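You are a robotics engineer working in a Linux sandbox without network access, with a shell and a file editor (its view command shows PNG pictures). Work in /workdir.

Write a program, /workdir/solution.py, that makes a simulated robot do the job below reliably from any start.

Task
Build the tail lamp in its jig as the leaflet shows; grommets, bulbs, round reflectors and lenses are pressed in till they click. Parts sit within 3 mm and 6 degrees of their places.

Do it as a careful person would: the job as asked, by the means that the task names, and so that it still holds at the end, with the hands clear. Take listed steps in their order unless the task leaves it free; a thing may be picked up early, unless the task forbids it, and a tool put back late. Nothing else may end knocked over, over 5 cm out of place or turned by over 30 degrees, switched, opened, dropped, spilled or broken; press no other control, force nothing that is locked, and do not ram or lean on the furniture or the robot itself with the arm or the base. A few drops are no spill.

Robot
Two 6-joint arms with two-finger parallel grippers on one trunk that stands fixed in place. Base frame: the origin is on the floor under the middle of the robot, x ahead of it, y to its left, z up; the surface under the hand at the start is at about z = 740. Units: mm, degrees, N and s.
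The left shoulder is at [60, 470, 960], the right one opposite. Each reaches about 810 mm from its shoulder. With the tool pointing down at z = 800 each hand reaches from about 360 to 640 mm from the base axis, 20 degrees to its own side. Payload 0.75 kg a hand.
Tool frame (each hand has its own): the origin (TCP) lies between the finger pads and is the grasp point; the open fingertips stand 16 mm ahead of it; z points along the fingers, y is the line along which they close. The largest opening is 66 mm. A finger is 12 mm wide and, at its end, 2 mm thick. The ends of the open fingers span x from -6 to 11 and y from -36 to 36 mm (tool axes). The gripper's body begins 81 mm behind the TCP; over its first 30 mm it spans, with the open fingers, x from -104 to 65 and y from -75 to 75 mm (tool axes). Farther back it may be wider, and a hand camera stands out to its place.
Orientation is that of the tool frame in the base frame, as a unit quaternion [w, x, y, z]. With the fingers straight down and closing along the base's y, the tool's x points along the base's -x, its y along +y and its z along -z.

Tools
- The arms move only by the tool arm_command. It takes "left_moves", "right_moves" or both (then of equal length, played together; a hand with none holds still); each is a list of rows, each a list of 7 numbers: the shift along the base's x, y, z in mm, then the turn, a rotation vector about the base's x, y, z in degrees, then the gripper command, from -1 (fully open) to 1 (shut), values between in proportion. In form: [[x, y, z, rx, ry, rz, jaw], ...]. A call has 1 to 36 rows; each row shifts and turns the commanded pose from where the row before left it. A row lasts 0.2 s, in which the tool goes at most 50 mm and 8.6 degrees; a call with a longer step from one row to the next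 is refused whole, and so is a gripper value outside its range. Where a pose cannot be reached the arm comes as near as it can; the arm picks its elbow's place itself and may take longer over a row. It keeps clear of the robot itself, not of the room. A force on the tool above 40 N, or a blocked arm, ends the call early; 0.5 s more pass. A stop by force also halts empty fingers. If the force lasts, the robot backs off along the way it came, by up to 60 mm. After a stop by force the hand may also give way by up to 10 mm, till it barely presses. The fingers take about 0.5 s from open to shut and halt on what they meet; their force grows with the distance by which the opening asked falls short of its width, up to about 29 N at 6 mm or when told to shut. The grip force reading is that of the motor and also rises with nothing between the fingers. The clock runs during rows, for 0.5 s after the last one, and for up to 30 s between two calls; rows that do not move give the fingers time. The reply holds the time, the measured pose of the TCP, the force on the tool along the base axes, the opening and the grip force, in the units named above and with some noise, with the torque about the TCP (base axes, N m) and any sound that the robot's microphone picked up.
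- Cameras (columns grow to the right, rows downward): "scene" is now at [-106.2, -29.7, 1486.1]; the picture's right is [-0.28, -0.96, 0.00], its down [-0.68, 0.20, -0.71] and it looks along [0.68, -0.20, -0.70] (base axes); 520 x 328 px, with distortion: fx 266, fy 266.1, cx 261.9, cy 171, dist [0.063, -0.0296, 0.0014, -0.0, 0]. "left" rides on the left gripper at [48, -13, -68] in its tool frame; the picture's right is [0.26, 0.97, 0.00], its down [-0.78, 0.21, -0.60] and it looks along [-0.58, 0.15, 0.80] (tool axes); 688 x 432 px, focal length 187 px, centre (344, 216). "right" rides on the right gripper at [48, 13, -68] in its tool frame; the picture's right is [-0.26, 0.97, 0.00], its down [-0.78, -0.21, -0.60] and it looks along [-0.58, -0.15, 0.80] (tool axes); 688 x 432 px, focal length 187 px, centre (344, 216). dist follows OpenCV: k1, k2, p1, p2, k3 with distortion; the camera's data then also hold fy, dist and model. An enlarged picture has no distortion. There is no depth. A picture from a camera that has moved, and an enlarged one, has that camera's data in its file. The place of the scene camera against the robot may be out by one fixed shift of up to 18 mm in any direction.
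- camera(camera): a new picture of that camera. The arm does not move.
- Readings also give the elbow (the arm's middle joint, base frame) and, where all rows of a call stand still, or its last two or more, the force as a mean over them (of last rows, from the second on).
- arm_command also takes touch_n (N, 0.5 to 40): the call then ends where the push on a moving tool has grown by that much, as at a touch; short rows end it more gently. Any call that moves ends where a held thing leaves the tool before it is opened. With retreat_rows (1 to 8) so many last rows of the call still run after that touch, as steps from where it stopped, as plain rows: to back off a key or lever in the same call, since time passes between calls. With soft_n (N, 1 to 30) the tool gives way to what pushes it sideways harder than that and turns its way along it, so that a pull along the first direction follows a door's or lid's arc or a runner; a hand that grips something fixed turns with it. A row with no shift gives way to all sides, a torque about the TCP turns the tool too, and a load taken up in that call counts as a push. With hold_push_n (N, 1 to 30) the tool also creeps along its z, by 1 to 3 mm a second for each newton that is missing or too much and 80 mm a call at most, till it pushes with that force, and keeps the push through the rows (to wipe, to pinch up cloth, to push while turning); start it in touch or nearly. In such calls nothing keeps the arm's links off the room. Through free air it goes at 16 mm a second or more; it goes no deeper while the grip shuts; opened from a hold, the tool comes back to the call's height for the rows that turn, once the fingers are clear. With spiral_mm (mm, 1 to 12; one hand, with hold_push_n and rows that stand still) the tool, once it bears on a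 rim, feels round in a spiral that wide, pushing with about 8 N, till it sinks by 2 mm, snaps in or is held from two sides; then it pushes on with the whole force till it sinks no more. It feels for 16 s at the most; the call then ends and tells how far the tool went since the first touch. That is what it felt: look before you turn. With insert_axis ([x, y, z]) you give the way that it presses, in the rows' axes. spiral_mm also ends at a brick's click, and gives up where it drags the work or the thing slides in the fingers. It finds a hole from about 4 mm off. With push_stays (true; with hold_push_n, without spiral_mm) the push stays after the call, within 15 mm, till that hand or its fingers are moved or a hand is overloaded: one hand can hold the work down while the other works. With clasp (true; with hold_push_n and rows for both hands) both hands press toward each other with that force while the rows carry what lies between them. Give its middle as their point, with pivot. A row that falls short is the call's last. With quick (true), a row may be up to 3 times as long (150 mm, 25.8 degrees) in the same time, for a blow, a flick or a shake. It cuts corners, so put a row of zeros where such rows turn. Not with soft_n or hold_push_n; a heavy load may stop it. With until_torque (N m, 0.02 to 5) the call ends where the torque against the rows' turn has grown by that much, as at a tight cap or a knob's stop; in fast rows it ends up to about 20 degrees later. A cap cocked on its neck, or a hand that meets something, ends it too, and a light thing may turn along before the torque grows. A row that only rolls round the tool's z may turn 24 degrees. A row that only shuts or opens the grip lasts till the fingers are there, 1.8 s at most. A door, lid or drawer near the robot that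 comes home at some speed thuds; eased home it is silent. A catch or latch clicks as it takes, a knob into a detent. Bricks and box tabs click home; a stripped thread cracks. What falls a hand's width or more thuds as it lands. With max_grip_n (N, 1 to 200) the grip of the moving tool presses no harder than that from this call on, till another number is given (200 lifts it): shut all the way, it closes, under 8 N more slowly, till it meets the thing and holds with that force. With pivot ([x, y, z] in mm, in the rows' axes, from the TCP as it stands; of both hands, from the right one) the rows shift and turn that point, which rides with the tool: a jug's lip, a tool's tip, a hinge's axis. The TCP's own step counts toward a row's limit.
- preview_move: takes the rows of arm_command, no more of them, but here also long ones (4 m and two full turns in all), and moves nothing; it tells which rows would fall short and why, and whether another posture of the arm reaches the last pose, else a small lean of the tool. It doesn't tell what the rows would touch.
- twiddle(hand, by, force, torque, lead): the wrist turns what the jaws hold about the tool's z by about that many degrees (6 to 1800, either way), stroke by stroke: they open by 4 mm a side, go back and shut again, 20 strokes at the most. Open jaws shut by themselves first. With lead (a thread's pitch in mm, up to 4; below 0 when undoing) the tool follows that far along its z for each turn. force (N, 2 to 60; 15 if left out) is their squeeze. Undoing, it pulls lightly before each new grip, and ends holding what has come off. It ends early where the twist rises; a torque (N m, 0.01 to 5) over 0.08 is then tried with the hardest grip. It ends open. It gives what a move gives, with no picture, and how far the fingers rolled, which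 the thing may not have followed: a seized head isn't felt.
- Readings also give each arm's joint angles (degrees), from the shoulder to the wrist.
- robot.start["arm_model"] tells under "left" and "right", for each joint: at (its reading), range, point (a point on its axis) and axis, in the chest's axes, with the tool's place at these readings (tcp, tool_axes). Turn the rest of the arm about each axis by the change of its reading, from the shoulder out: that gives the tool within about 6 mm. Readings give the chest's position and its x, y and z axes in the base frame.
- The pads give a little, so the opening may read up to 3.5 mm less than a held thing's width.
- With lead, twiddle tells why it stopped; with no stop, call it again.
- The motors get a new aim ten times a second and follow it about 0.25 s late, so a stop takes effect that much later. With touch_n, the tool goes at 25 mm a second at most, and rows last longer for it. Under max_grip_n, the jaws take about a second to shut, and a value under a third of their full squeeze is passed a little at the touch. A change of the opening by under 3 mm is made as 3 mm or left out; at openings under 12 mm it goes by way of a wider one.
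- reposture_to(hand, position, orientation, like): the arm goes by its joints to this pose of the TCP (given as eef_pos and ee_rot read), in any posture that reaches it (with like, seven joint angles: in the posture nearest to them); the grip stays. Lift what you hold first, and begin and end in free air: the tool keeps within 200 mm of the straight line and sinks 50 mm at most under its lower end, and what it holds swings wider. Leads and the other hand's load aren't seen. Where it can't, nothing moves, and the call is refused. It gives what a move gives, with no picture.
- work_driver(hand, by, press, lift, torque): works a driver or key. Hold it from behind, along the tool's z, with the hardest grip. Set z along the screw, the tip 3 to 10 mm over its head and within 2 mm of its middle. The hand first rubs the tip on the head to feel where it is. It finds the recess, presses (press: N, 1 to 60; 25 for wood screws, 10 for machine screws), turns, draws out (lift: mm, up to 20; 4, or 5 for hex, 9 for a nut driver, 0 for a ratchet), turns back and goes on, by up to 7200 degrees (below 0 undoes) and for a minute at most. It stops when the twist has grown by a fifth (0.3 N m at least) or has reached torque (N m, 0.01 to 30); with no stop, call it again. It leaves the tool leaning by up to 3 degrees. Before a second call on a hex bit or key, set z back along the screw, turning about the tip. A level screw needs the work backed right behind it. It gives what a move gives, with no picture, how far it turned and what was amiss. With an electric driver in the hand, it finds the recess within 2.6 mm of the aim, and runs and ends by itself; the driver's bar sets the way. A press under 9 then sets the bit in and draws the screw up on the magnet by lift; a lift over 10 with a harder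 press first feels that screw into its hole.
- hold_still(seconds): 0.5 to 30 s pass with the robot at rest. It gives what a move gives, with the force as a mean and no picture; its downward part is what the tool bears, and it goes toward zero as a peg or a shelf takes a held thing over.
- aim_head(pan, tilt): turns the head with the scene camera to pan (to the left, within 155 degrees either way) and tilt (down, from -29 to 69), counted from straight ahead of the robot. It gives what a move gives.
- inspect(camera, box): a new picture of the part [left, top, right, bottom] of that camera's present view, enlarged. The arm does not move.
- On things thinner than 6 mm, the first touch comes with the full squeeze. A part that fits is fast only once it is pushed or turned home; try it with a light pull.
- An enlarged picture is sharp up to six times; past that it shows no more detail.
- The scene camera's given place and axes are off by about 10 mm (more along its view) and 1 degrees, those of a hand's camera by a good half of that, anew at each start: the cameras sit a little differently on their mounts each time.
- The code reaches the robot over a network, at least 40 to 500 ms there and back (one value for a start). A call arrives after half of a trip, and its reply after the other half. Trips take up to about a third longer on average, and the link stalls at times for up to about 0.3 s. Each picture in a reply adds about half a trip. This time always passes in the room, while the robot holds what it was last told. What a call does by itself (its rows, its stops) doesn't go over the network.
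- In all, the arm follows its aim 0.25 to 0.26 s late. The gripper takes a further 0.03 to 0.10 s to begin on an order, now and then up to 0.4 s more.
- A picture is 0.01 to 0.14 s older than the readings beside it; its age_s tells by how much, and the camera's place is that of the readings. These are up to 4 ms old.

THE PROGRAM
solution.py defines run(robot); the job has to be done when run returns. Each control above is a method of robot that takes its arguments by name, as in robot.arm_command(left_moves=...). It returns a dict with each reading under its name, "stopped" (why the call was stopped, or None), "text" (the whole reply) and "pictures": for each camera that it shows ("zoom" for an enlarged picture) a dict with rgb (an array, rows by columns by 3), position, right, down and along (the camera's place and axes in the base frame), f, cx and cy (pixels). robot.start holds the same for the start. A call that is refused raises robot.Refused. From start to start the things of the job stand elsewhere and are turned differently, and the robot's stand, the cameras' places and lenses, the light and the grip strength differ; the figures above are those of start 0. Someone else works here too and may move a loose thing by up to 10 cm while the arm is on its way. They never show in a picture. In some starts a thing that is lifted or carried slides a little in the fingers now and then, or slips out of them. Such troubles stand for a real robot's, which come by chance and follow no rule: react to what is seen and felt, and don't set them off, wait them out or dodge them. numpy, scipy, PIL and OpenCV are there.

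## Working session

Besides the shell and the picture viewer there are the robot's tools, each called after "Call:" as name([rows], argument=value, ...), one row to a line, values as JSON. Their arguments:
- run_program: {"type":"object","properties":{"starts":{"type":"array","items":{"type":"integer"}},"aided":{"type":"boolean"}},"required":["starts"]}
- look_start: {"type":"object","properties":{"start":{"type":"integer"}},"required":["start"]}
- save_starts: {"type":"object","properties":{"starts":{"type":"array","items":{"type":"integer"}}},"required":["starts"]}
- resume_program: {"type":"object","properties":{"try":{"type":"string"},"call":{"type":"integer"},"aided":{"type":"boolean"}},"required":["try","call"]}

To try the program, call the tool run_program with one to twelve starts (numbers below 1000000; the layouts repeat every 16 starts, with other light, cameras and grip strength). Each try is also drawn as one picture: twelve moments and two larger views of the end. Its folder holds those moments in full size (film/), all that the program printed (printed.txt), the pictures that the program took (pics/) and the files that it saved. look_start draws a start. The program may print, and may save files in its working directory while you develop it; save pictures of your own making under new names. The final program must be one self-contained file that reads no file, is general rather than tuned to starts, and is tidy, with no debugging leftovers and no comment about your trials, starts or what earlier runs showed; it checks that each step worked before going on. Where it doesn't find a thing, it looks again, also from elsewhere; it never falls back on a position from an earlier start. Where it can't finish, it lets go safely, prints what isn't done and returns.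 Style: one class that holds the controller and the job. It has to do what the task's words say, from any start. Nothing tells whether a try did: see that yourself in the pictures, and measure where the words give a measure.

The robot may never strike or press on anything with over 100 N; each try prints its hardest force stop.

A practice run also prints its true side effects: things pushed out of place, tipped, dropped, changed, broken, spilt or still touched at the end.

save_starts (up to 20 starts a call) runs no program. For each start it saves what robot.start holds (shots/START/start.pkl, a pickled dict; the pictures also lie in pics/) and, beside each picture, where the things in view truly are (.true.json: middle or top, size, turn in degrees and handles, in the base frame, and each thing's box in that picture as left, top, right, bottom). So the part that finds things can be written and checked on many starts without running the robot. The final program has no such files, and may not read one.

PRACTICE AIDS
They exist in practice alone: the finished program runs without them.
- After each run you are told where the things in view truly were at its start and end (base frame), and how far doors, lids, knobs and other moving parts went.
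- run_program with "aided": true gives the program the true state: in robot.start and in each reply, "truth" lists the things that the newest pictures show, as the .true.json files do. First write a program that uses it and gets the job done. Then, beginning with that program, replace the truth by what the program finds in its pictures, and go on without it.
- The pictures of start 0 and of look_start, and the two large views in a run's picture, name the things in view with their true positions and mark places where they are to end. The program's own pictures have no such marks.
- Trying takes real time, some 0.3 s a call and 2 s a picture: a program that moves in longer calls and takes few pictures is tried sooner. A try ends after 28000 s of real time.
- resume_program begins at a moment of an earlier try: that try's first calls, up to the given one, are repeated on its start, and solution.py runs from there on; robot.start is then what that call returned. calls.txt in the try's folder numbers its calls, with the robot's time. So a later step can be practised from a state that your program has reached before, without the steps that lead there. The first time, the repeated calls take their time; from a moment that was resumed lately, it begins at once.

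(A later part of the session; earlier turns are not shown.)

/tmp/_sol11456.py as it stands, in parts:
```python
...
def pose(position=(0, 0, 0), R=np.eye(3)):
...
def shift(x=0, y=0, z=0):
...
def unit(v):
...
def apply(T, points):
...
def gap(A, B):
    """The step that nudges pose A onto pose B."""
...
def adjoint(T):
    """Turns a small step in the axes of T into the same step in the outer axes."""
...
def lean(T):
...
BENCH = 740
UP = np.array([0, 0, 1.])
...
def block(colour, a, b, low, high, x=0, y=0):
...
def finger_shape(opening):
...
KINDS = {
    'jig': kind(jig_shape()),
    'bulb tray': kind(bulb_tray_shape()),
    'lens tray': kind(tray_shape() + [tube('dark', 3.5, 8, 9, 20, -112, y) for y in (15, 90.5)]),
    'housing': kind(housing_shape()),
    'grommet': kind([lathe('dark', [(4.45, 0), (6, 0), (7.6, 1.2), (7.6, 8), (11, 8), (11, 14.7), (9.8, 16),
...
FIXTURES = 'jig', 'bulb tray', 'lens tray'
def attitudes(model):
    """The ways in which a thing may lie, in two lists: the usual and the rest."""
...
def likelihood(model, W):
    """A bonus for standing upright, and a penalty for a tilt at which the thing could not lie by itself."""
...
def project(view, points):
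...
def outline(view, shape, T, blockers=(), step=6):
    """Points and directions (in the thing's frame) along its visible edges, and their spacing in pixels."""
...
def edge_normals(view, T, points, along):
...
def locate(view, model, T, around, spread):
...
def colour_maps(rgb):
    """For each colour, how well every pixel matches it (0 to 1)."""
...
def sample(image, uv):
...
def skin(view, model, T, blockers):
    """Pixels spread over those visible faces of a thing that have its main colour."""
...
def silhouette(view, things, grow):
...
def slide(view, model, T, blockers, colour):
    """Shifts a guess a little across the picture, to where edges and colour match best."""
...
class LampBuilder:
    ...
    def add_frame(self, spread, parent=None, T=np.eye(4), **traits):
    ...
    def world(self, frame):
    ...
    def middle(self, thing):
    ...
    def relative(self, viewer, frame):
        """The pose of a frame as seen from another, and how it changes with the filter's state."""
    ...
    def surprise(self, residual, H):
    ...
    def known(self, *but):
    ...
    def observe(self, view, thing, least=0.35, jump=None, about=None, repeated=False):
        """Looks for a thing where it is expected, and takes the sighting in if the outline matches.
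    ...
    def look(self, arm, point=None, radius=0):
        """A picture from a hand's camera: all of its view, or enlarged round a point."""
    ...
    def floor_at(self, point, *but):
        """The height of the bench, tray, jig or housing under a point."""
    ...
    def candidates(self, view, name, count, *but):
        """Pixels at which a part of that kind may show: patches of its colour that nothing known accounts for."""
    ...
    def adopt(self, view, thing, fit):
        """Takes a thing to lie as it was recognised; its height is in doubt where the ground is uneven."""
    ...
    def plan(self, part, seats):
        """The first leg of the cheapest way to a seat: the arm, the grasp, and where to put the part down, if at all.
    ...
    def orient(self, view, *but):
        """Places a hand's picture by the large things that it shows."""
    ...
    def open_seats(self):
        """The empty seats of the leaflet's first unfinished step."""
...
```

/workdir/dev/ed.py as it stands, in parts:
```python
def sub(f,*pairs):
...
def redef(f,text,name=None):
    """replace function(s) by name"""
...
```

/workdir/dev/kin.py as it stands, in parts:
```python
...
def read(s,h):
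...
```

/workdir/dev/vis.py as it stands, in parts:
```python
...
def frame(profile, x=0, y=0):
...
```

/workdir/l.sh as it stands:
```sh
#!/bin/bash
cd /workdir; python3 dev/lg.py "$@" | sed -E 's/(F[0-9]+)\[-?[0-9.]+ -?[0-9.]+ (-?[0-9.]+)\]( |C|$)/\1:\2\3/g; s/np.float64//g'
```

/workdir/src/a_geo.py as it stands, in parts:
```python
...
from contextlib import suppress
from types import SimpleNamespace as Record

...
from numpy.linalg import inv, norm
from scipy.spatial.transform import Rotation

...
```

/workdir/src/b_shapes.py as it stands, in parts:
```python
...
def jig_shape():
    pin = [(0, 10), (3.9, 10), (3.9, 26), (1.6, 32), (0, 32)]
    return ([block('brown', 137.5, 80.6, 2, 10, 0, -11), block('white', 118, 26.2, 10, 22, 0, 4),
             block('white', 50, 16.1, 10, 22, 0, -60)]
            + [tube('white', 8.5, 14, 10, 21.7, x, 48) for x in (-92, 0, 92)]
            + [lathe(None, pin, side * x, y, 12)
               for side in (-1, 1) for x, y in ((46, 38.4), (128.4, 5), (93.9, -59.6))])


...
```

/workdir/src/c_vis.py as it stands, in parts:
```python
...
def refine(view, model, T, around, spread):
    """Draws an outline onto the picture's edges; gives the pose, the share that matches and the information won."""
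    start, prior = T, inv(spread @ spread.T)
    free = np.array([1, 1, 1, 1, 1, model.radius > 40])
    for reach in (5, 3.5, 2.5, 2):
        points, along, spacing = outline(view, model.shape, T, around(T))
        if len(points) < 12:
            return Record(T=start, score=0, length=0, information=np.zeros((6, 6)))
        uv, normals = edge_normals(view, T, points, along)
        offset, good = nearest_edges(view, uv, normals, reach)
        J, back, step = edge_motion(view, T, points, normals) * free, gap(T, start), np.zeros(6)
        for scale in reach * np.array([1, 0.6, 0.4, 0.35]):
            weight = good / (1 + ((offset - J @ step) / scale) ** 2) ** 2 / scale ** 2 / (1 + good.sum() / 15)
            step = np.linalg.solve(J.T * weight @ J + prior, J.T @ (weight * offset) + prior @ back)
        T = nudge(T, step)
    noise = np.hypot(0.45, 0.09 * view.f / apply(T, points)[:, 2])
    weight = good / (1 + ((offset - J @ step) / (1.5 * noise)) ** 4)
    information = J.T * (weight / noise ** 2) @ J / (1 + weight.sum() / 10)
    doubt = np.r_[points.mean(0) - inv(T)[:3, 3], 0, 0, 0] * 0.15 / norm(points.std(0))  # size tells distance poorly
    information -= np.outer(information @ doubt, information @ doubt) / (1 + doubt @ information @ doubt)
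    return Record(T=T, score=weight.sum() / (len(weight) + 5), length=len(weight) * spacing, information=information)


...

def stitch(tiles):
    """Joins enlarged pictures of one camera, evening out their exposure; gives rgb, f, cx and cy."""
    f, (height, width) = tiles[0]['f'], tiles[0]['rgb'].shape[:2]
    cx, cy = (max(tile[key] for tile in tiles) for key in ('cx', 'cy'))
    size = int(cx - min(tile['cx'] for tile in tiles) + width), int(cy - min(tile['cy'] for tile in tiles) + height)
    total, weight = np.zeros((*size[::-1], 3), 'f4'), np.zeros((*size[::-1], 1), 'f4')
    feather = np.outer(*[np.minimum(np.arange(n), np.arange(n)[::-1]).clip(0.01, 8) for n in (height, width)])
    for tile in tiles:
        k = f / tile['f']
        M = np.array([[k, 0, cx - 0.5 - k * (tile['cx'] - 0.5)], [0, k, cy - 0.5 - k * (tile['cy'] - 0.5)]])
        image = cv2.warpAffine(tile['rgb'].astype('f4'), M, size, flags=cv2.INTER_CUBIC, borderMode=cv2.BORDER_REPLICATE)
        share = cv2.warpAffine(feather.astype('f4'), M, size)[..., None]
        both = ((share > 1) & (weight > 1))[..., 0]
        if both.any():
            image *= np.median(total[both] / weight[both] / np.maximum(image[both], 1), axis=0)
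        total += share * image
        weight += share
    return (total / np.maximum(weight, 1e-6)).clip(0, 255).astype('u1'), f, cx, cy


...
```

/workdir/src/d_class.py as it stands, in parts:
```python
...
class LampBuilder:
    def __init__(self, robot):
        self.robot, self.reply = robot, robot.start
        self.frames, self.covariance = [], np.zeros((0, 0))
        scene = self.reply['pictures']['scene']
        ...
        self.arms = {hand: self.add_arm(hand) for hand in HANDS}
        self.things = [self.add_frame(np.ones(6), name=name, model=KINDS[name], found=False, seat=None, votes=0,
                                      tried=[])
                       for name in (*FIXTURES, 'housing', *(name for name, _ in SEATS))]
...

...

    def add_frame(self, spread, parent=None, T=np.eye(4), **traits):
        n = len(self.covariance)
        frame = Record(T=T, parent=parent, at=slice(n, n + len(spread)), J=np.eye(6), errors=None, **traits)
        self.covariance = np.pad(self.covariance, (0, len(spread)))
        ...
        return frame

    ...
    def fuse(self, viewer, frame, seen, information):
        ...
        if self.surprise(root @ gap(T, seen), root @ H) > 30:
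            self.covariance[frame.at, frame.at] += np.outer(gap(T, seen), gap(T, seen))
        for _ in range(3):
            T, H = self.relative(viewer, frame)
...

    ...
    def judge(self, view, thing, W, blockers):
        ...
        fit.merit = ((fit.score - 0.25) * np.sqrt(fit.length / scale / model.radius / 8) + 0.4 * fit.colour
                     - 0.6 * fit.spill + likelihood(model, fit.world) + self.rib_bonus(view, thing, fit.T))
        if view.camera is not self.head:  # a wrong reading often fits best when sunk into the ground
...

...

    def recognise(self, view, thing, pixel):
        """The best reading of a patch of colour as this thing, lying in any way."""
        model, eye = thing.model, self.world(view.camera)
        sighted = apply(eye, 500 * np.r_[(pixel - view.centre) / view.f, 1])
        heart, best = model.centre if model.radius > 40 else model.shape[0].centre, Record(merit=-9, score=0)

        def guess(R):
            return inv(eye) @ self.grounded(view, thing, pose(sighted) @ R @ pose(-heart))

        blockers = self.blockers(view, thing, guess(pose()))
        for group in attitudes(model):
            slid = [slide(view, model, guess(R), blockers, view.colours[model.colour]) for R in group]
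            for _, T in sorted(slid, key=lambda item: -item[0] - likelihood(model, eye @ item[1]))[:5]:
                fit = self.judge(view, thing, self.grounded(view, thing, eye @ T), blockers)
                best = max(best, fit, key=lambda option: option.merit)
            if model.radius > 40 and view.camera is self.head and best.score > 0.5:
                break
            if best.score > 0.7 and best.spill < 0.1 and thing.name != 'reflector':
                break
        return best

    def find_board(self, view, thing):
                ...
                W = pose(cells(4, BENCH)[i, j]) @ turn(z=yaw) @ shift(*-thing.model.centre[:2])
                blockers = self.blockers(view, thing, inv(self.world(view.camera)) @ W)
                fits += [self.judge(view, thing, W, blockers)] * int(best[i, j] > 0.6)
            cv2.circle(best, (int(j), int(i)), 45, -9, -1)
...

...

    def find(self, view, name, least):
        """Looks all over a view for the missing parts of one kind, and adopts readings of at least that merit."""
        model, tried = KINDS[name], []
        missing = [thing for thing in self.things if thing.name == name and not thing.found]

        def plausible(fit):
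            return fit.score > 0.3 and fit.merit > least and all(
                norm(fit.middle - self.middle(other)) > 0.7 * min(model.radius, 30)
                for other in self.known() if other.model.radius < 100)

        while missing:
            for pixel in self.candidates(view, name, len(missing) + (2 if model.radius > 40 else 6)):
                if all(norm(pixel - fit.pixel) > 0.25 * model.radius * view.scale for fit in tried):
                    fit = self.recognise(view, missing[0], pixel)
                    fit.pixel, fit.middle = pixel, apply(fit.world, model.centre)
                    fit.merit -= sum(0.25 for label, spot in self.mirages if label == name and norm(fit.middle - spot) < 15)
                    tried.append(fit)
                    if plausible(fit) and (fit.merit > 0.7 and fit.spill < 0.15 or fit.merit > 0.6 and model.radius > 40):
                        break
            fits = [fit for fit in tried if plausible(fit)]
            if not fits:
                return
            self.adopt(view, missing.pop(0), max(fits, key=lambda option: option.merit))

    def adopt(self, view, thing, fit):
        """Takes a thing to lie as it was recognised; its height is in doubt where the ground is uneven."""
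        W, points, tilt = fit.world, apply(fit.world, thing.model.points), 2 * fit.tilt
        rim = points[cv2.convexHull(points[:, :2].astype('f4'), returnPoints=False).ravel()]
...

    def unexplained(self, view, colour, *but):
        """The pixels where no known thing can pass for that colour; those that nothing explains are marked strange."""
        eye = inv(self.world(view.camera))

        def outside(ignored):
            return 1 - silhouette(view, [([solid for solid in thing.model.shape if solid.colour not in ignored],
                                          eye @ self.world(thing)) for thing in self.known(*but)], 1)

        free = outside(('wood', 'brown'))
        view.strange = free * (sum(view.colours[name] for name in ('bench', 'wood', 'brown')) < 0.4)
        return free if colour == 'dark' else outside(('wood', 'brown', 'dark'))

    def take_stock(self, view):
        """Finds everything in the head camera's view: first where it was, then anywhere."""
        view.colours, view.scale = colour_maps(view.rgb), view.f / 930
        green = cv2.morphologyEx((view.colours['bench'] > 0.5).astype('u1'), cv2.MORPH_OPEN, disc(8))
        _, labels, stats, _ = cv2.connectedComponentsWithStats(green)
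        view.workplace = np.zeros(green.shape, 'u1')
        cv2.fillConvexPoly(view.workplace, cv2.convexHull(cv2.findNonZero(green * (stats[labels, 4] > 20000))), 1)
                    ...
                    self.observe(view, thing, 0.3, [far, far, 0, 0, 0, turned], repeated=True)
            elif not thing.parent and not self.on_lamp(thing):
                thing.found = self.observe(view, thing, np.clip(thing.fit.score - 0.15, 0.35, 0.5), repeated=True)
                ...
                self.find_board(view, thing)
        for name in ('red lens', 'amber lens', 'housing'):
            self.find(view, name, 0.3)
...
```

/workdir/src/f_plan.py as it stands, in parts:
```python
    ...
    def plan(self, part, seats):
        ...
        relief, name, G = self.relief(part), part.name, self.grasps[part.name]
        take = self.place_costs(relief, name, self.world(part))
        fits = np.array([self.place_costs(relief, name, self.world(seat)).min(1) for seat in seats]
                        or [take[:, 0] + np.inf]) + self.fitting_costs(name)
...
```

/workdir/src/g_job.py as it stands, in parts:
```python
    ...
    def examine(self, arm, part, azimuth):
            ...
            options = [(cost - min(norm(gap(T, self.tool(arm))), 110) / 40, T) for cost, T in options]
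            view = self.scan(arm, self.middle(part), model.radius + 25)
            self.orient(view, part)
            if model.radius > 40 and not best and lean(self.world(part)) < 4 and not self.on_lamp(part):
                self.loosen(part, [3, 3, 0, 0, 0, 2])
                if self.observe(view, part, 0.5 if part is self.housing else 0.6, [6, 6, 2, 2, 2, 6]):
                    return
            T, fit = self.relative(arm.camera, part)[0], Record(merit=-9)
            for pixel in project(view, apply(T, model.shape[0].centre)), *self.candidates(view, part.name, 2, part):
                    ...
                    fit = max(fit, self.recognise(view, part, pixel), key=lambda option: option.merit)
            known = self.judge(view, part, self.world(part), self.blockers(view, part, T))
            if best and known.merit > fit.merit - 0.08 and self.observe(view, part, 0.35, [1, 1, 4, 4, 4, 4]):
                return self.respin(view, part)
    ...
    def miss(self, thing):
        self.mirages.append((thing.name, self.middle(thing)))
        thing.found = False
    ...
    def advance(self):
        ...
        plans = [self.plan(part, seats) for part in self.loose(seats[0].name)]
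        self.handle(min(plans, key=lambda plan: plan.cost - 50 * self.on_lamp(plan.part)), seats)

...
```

```bash
cd /workdir && cat > /tmp/e1.py <<'E'
exec(open('dev/ed.py').read())
sub('b_shapes',"block('white', 50, 16.1, 10, 22, 0, -60)]","block('white', 50, 16.1, 10, 22, 0, -60), block('white', 25, 6.2, 10, 10.1, -104.7, -80.4)]")
sub('c_vis',"""    doubt = np.r_[points.mean(0) - inv(T)[:3, 3], 0, 0, 0] * 0.15 / norm(points.std(0))  # size tells distance poorly
""","""    ray = points.mean(0) - inv(T)[:3, 3]
    doubt = np.r_[ray, 0, 0, 0] * (0.1 + 0.3 * norm(ray) / view.f) / norm(points.std(0))  # size tells distance poorly
""","""def stitch(tiles):""",'''def ribbing(view, T):
    """How plainly the ribs show on a lens's top, from 0 to 1; by its outline a lens looks alike from many sides."""
    uv = project(view, apply(T, np.moveaxis(np.mgrid[-18:18:0.51, -14:14:15j, 36:37][..., 0], 0, 2)))
    slope = np.diff(cv2.remap(view.rgb, uv.astype('f4'), None, cv2.INTER_LINEAR).mean((1, 2)))
    slope -= slope.mean()
    return slope[8:] @ slope[:-8] / (slope @ slope + 1e-9)


def edge_pixels(view, shape, T, blockers, step):
    """Pixels along a thing's visible edges, each with ten times its normal."""
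    uv, normals = edge_normals(view, T, *outline(view, shape, T, blockers, step)[:2])
    return np.c_[uv, 10 * normals]


def stitch(tiles):''')
sub('a_geo',"from scipy.spatial.transform","from scipy.spatial import KDTree\nfrom scipy.spatial.transform")
sub('d_class',"""            self.covariance[frame.at, frame.at] += np.outer(gap(T, seen), gap(T, seen))
""","""            blame = gap(T, seen) * frame.free
            self.covariance[frame.at, frame.at] += np.outer(blame, blame)
            root /= np.sqrt(max(self.surprise(root @ gap(T, seen), root @ H) / 10, 1))
""","""    def add_frame(self, spread, parent=None, T=np.eye(4), **traits):""","""    def add_frame(self, spread, parent=None, T=np.eye(4), free=1, **traits):""",
"errors=None, **traits)","errors=None, free=free, **traits)",
"""votes=0,
                                      tried=[])""","""votes=0,
                                      tried=[], free=(1, 1, 0, 0, 0, 1) if name in FIXTURES else 1)""")
redef('d_class','''
    def on_lamp(self, W):
        at, points = (inv(self.world(self.jig)) @ W)[:2, 3], self.jig.model.points[:, :2]
        return self.jig.found and (points.min(0) < at).all() and (at < points.max(0)).all()
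''')
redef('d_class','''
    def judge(self, view, thing, W, blockers=None):
        """Fits a thing's outline near a guessed pose and rates the result by edges, colour and the way it lies."""
        model, eye, fixture = thing.model, self.world(view.camera), thing.name in FIXTURES
        blockers = blockers or self.blockers(view, thing, inv(eye) @ W)
        tilt, side, crowded = 5 if 1 < lean(W) < 179 else 1, 1 + 0.03 * model.radius, not fixture and self.on_lamp(W)
        raised = (W - self.grounded(view, thing, W))[2, 3] > 3
        propped = crowded or model.radius > 40 and not fixture and (tilt > 1 or raised)
        for _ in range(3 if propped else 1):
            spread = adjoint(inv(W) @ pose(apply(W, model.centre))) * [side, side, 8 if fixture else 3, tilt, tilt, 5]
            if propped:  # it may rest on other parts, anywhere along the line of sight
                spread[:3, 2], tilt = 12 * unit((inv(W) @ eye)[:3, 3] - model.centre), 5
            fit = locate(view, model, inv(eye) @ W, lambda _: blockers, spread)
            W = eye @ fit.T
        ground, scale = self.grounded(view, thing, W), view.f / fit.T[2, 3]
        fit.world, fit.tilt, fit.propped = W if propped else ground, tilt, propped
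        fit.middle = apply(fit.world, model.centre)
        fit.colour = np.r_[sample(view.colours[model.colour], skin(view, model, fit.T, blockers)), 0].mean(dtype=float)
        inner, outer = (silhouette(view, [(model.shape, fit.T)], mm * scale) for mm in (1, 5))
        fit.spill = 0 if fixture else np.r_[view.strange[outer > inner], 0].mean()
        chance = 0.25
        if crowded:  # edges that the lamp has anyway prove nothing
            chance += 0.7 * np.r_[view.lamp.query(edge_pixels(view, model.shape, fit.T, blockers, 6))[0] < 2, 0].mean()
        fit.merit = ((fit.score - chance) * np.sqrt(fit.length / scale / model.radius / 8) + 0.4 * fit.colour
                     - 0.6 * fit.spill + likelihood(model, fit.world))
        fit.sure = fit.score > 0.5 if thing is self.housing else fit.score > 0.7 and fit.spill < 0.1
        if thing.name.endswith('lens'):
            ribs = ribbing(view, fit.T) if unit(inv(fit.T)[:3, 3] - model.height * UP)[2] > 0.4 else 0.45
            fit.merit, fit.sure = fit.merit + 0.5 * (ribs - 0.45), fit.score > 0.45 and ribs > 0.55
        if view.camera is not self.head:  # a wrong reading often fits best when sunk into the ground
            fit.merit -= 0.04 * np.clip((ground - W)[2, 3] - 3 - 9 * propped, 0, 7.5)
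        elif thing.name.endswith('bulb'):  # upright, it looks as if it pointed away
            fit.merit += 0.1 * (lean(W) < 8)
        if thing.name == 'grommet':  # the trays' taller holders look much like one
            fit.merit -= any(norm(apply(self.world(tray), solid.centre) - fit.middle) < 8
                             for tray in self.trays for solid in tray.model.shape if solid.points[:, 2].max() > 18)
        return fit
''')
redef('d_class','''
    def grounded(self, view, thing, W, level=0):
        """Shifts a pose along the line of sight till the thing stands on what is under it, or that much higher."""
        centre, points = apply(W, thing.model.centre), apply(W, thing.model.points)
        ray = centre - self.world(view.camera)[:3, 3]
        ray, low = ray / ray[2], points[:, 2].min() - level
        if thing.name in FIXTURES:
            return pose(ray * (BENCH - W[2, 3])) @ W
        return pose(ray * (self.floor_at(centre + ray * (BENCH + 9 - low), thing) - low)) @ W
''')
redef('d_class','''
    def recognise(self, view, thing, pixel):
        """The best reading of a patch of colour as this thing, lying in any way."""
        model, eye = thing.model, self.world(view.camera)
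        sighted = apply(eye, 500 * np.r_[(pixel - view.centre) / view.f, 1])
        heart, best = model.centre if model.radius > 40 else model.shape[0].centre, Record(merit=-9)

        def guess(R, level):
            return inv(eye) @ self.grounded(view, thing, pose(sighted) @ R @ pose(-heart), level)

        for group, level in product(attitudes(model), (0, 22) if self.on_lamp(eye @ guess(pose(), 10)) else [0]):
            blockers = self.blockers(view, thing, guess(pose(), level))
            slid = [slide(view, model, guess(R, level), blockers, view.colours[model.colour]) for R in group]
            for _, T in sorted(slid, key=lambda item: -item[0] - likelihood(model, eye @ item[1]))[:5]:
                fit = self.judge(view, thing, self.grounded(view, thing, eye @ T, level), blockers)
                best = max(best, fit, key=lambda option: option.merit)
            if best.sure and thing.name != 'reflector':
                break
        return best
''')
sub('a_geo',"from types import","from itertools import product\nfrom types import")
sub('d_class',"""                blockers = self.blockers(view, thing, inv(self.world(view.camera)) @ W)
                fits += [self.judge(view, thing, W, blockers)]""","""                fits += [self.judge(view, thing, W)]""")
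redef('d_class','''
    def lamp_edges(self, view):
        """A search tree over the edges of the jig and of all that has been fitted."""
        eye = inv(self.world(view.camera))
        lamp = [(thing.model.shape, eye @ self.world(thing)) for thing in self.things if thing.seat or thing is self.jig]
        edges = np.vstack([edge_pixels(view, shape, T, lamp, 2) for shape, T in lamp])
        return KDTree(np.vstack([edges, edges * (1, 1, -1, -1), np.zeros(4)]))
''','rib_bonus')
redef('d_class','''
    def find(self, view, name, least):
        """Looks for the missing parts of one kind, in their seats and all over a view, and adopts the good readings."""
        model, tried = KINDS[name], []
        missing = [thing for thing in self.things if thing.name == name and not thing.found]
        fits = [self.judge(view, missing[0], shift(z=3) @ self.world(seat))
                for seat in self.open_seats() if missing and seat.name == name and seat.parent.found]

        def worth(fit):
            taken = any(norm(fit.middle - self.middle(other)) < 0.7 * min(model.radius, 45) for other in self.known()
                        if other.model.radius < 100 and (other.name == name or not other.seat))
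            doubts = sum(label == name and norm(fit.middle - spot) < 15 for label, spot in self.mirages)
            return -9 if taken or fit.score < 0.3 else fit.merit - 0.25 * doubts

        while missing:
            for pixel in self.candidates(view, name, len(missing) + (2 if model.radius > 40 else 6)):
                if all(norm(pixel - other) > 0.25 * model.radius * view.scale for other in tried):
                    tried.append(pixel)
                    fits.append(self.recognise(view, missing[0], pixel))
                    if worth(fits[-1]) > 0.7 and (fits[-1].spill < 0.15 or model.radius > 40):
                        break
            if not fits or max(map(worth, fits)) < least:
                return
            part, fit = missing.pop(0), max(fits, key=worth)
            self.adopt(view, part, fit)
            part.spotted = fit.middle
''')
redef('d_class','''
    def unexplained(self, view, colour, *but):
        """The pixels where no known thing can pass for that colour; those that nothing explains are marked strange."""
        eye = inv(self.world(view.camera))

        def outside(ignored):
            mask = np.ones(view.size[::-1], 'u1')
            for thing in self.known(*but):
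                shape, T = thing.model.shape, eye @ self.world(thing)
                if thing is self.housing:  # it covers the jig
                    mask |= silhouette(view, [(shape, T)], 0)
                mask &= ~silhouette(view, [([solid for solid in shape if solid.colour not in ignored], T)], 1)
            return mask

        free = outside(('wood', 'brown'))
        view.strange = free * (sum(view.colours[name] for name in ('bench', 'wood', 'brown')) < 0.4)
        return free if colour == 'dark' else outside(('wood', 'brown', 'dark'))
''')
sub('d_class',"not self.on_lamp(thing):","not self.on_lamp(thing.T):","""        for name in ('red lens', 'amber lens', 'housing'):""","""        view.lamp = self.lamp_edges(view)
        for name in ('red lens', 'amber lens', 'housing'):""",
"""found=False, seat=None, votes=0,
                                      tried=[], free""","""found=False, seat=None, votes=0,
                                      tried=[], spotted=0, free""")
redef('g_job','''
    def scan(self, arm, point, radius, *but):
        """An enlarged picture from a hand's camera, made ready for finding parts in it."""
        view = self.look(arm, point, radius)
        self.orient(view, *but)
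        view.colours, view.scale = colour_maps(view.rgb), view.f / apply(inv(self.world(arm.camera)), point)[2]
        view.workplace = 1 - silhouette(view, [(finger_shape(66), inv(arm.camera.T))], 4)
        view.lamp = self.lamp_edges(view)
        return view
''')
sub('g_job',"""model.radius + 25)
            self.orient(view, part)
""","""model.radius + 25, part)
""","and not self.on_lamp(part):","and not self.on_lamp(self.world(part)):",
"""                if self.observe(view, part, 0.5 if part is self.housing else 0.6, [6, 6, 2, 2, 2, 6]):
                    return
            T, fit""","""                if (self.observe(view, part, 0.5, [6, 6, 2, 2, 2, 6])
                        and (part is self.housing or ribbing(view, self.relative(arm.camera, part)[0]) > 0.55)):
                    return
            agrees = best and self.observe(view, part, 0.35, [1, 1, 4, 4, 4, 4])
            T, fit""",
"""self.world(part), self.blockers(view, part, T))
            if best and known.merit > fit.merit - 0.08 and self.observe(view, part, 0.35, [1, 1, 4, 4, 4, 4]):""","""self.world(part))
            if agrees and known.merit > max(fit.merit - 0.08, 0.3):""",
"self.mirages.append((thing.name, self.middle(thing)))","self.mirages.append((thing.name, thing.spotted))",
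"self.on_lamp(plan.part))","self.on_lamp(plan.part.T))")
E
python3 /tmp/e1.py && cat >> dev/base.py <<'E'
_ls=loadstate
def loadstate(run,n):
    b=_ls(run,n)
    for f in b.frames:
        if not hasattr(f,'free'): f.free=(1,1,0,0,0,1) if getattr(f,'name',0) in FIXTURES else 1; f.spotted=0
    return b
E
(V=1 python3 dev/t38.py v/a1.png 66:264 70:503 73:275 75:239 70:188 71:240 66:453 72:442 78:938 & V=1 python3 dev/t38.py v/a2.png 75:345 78:235 73:499 75:753 78:142 70:812 71:673 66:908 70:701 72:329; wait) | sed 's/np.float64//' | cut -c1-420; python3 mont.py v/a.png 1 1 v/a1.png v/a2.png
```

```text
(400, 1400, 3)Traceback (most recent call last):
  File "/workdir/dev/t38.py", line 21, in <module>
    b,v,part=resurvey(run,s,name,t and t['centre'])
             ~~~~~~~~^^^^^^^^^^^^^^^^^^^^^^^^^^^^^^
  File "/workdir/dev/t38.py", line 16, in resurvey
    b.take_stock(v); return b,v,part
    ~~~~~~~~~~~~^^^
  File "/tmp/_sol11481.py", line 1177, in take_stock
    self.find(view, name, least)
    ~~~~~~~~~^^^^^^^^^^^^^^^^^^^
  File "/tmp/_sol11481.py", line 1097, in find
    fits = [self.judge(view, missing[0], shift(z=3) @ self.world(seat))
            ~~~~~~~~~~^^^^^^^^^^^^^^^^^^^^^^^^^^^^^^^^^^^^^^^^^^^^^^^^^
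  File "/tmp/_sol11481.py", line 991, in judge
    fit.spill = 0 if fixture else np.r_[view.strange[outer > inner], 0].mean()
                                        ^^^^^^^^^^^^
AttributeError: 'types.SimpleNamespace' object has no attribute 'strange'
Traceback (most recent call last):
  File "/workdir/dev/t38.py", line 21, in <module>
    b,v,part=resurvey(run,s,name,t and t['centre'])
             ~~~~~~~~^^^^^^^^^^^^^^^^^^^^^^^^^^^^^^
  File "/workdir/dev/t38.py", line 16, in resurvey
    b.take_stock(v); return b,v,part
    ~~~~~~~~~~~~^^^
  File "/tmp/_sol11480.py", line 1177, in take_stock
    self.find(view, name, least)
    ~~~~~~~~~^^^^^^^^^^^^^^^^^^^
  File "/tmp/_sol11480.py", line 1097, in find
    fits = [self.judge(view, missing[0], shift(z=3) @ self.world(seat))
            ~~~~~~~~~~^^^^^^^^^^^^^^^^^^^^^^^^^^^^^^^^^^^^^^^^^^^^^^^^^
  File "/tmp/_sol11480.py", line 991, in judge
    fit.spill = 0 if fixture else np.r_[view.strange[outer > inner], 0].mean()
                                        ^^^^^^^^^^^^
AttributeError: 'types.SimpleNamespace' object has no attribute 'strange'
```

View /workdir/v/a.png

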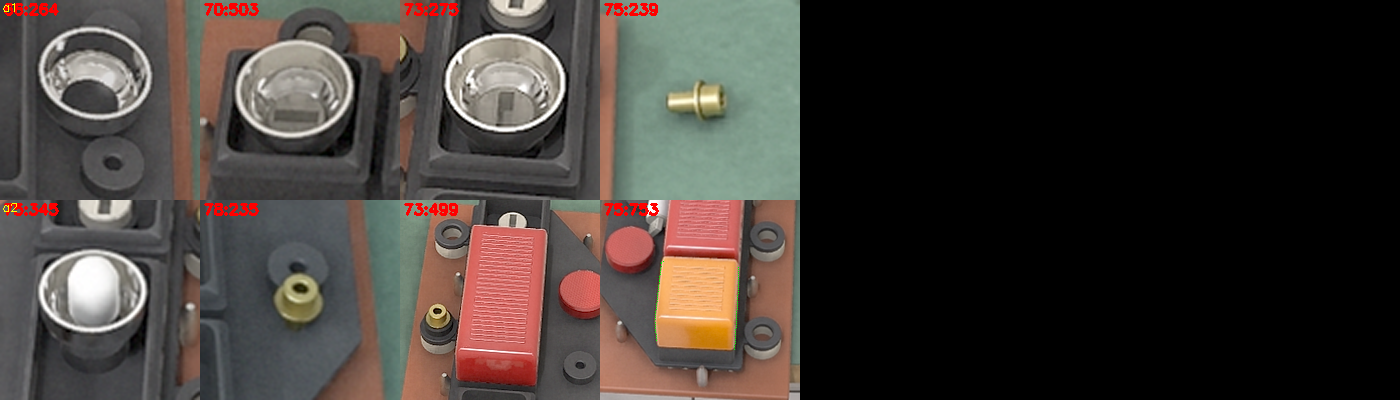

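```bash
cd /workdir; wc -l src/*
```

```text
   145 src/a_geo.py
   250 src/b_shapes.py
   296 src/c_vis.py
   508 src/d_class.py
   123 src/e_move.py
   178 src/f_plan.py
   495 src/g_job.py
  1995 total
```

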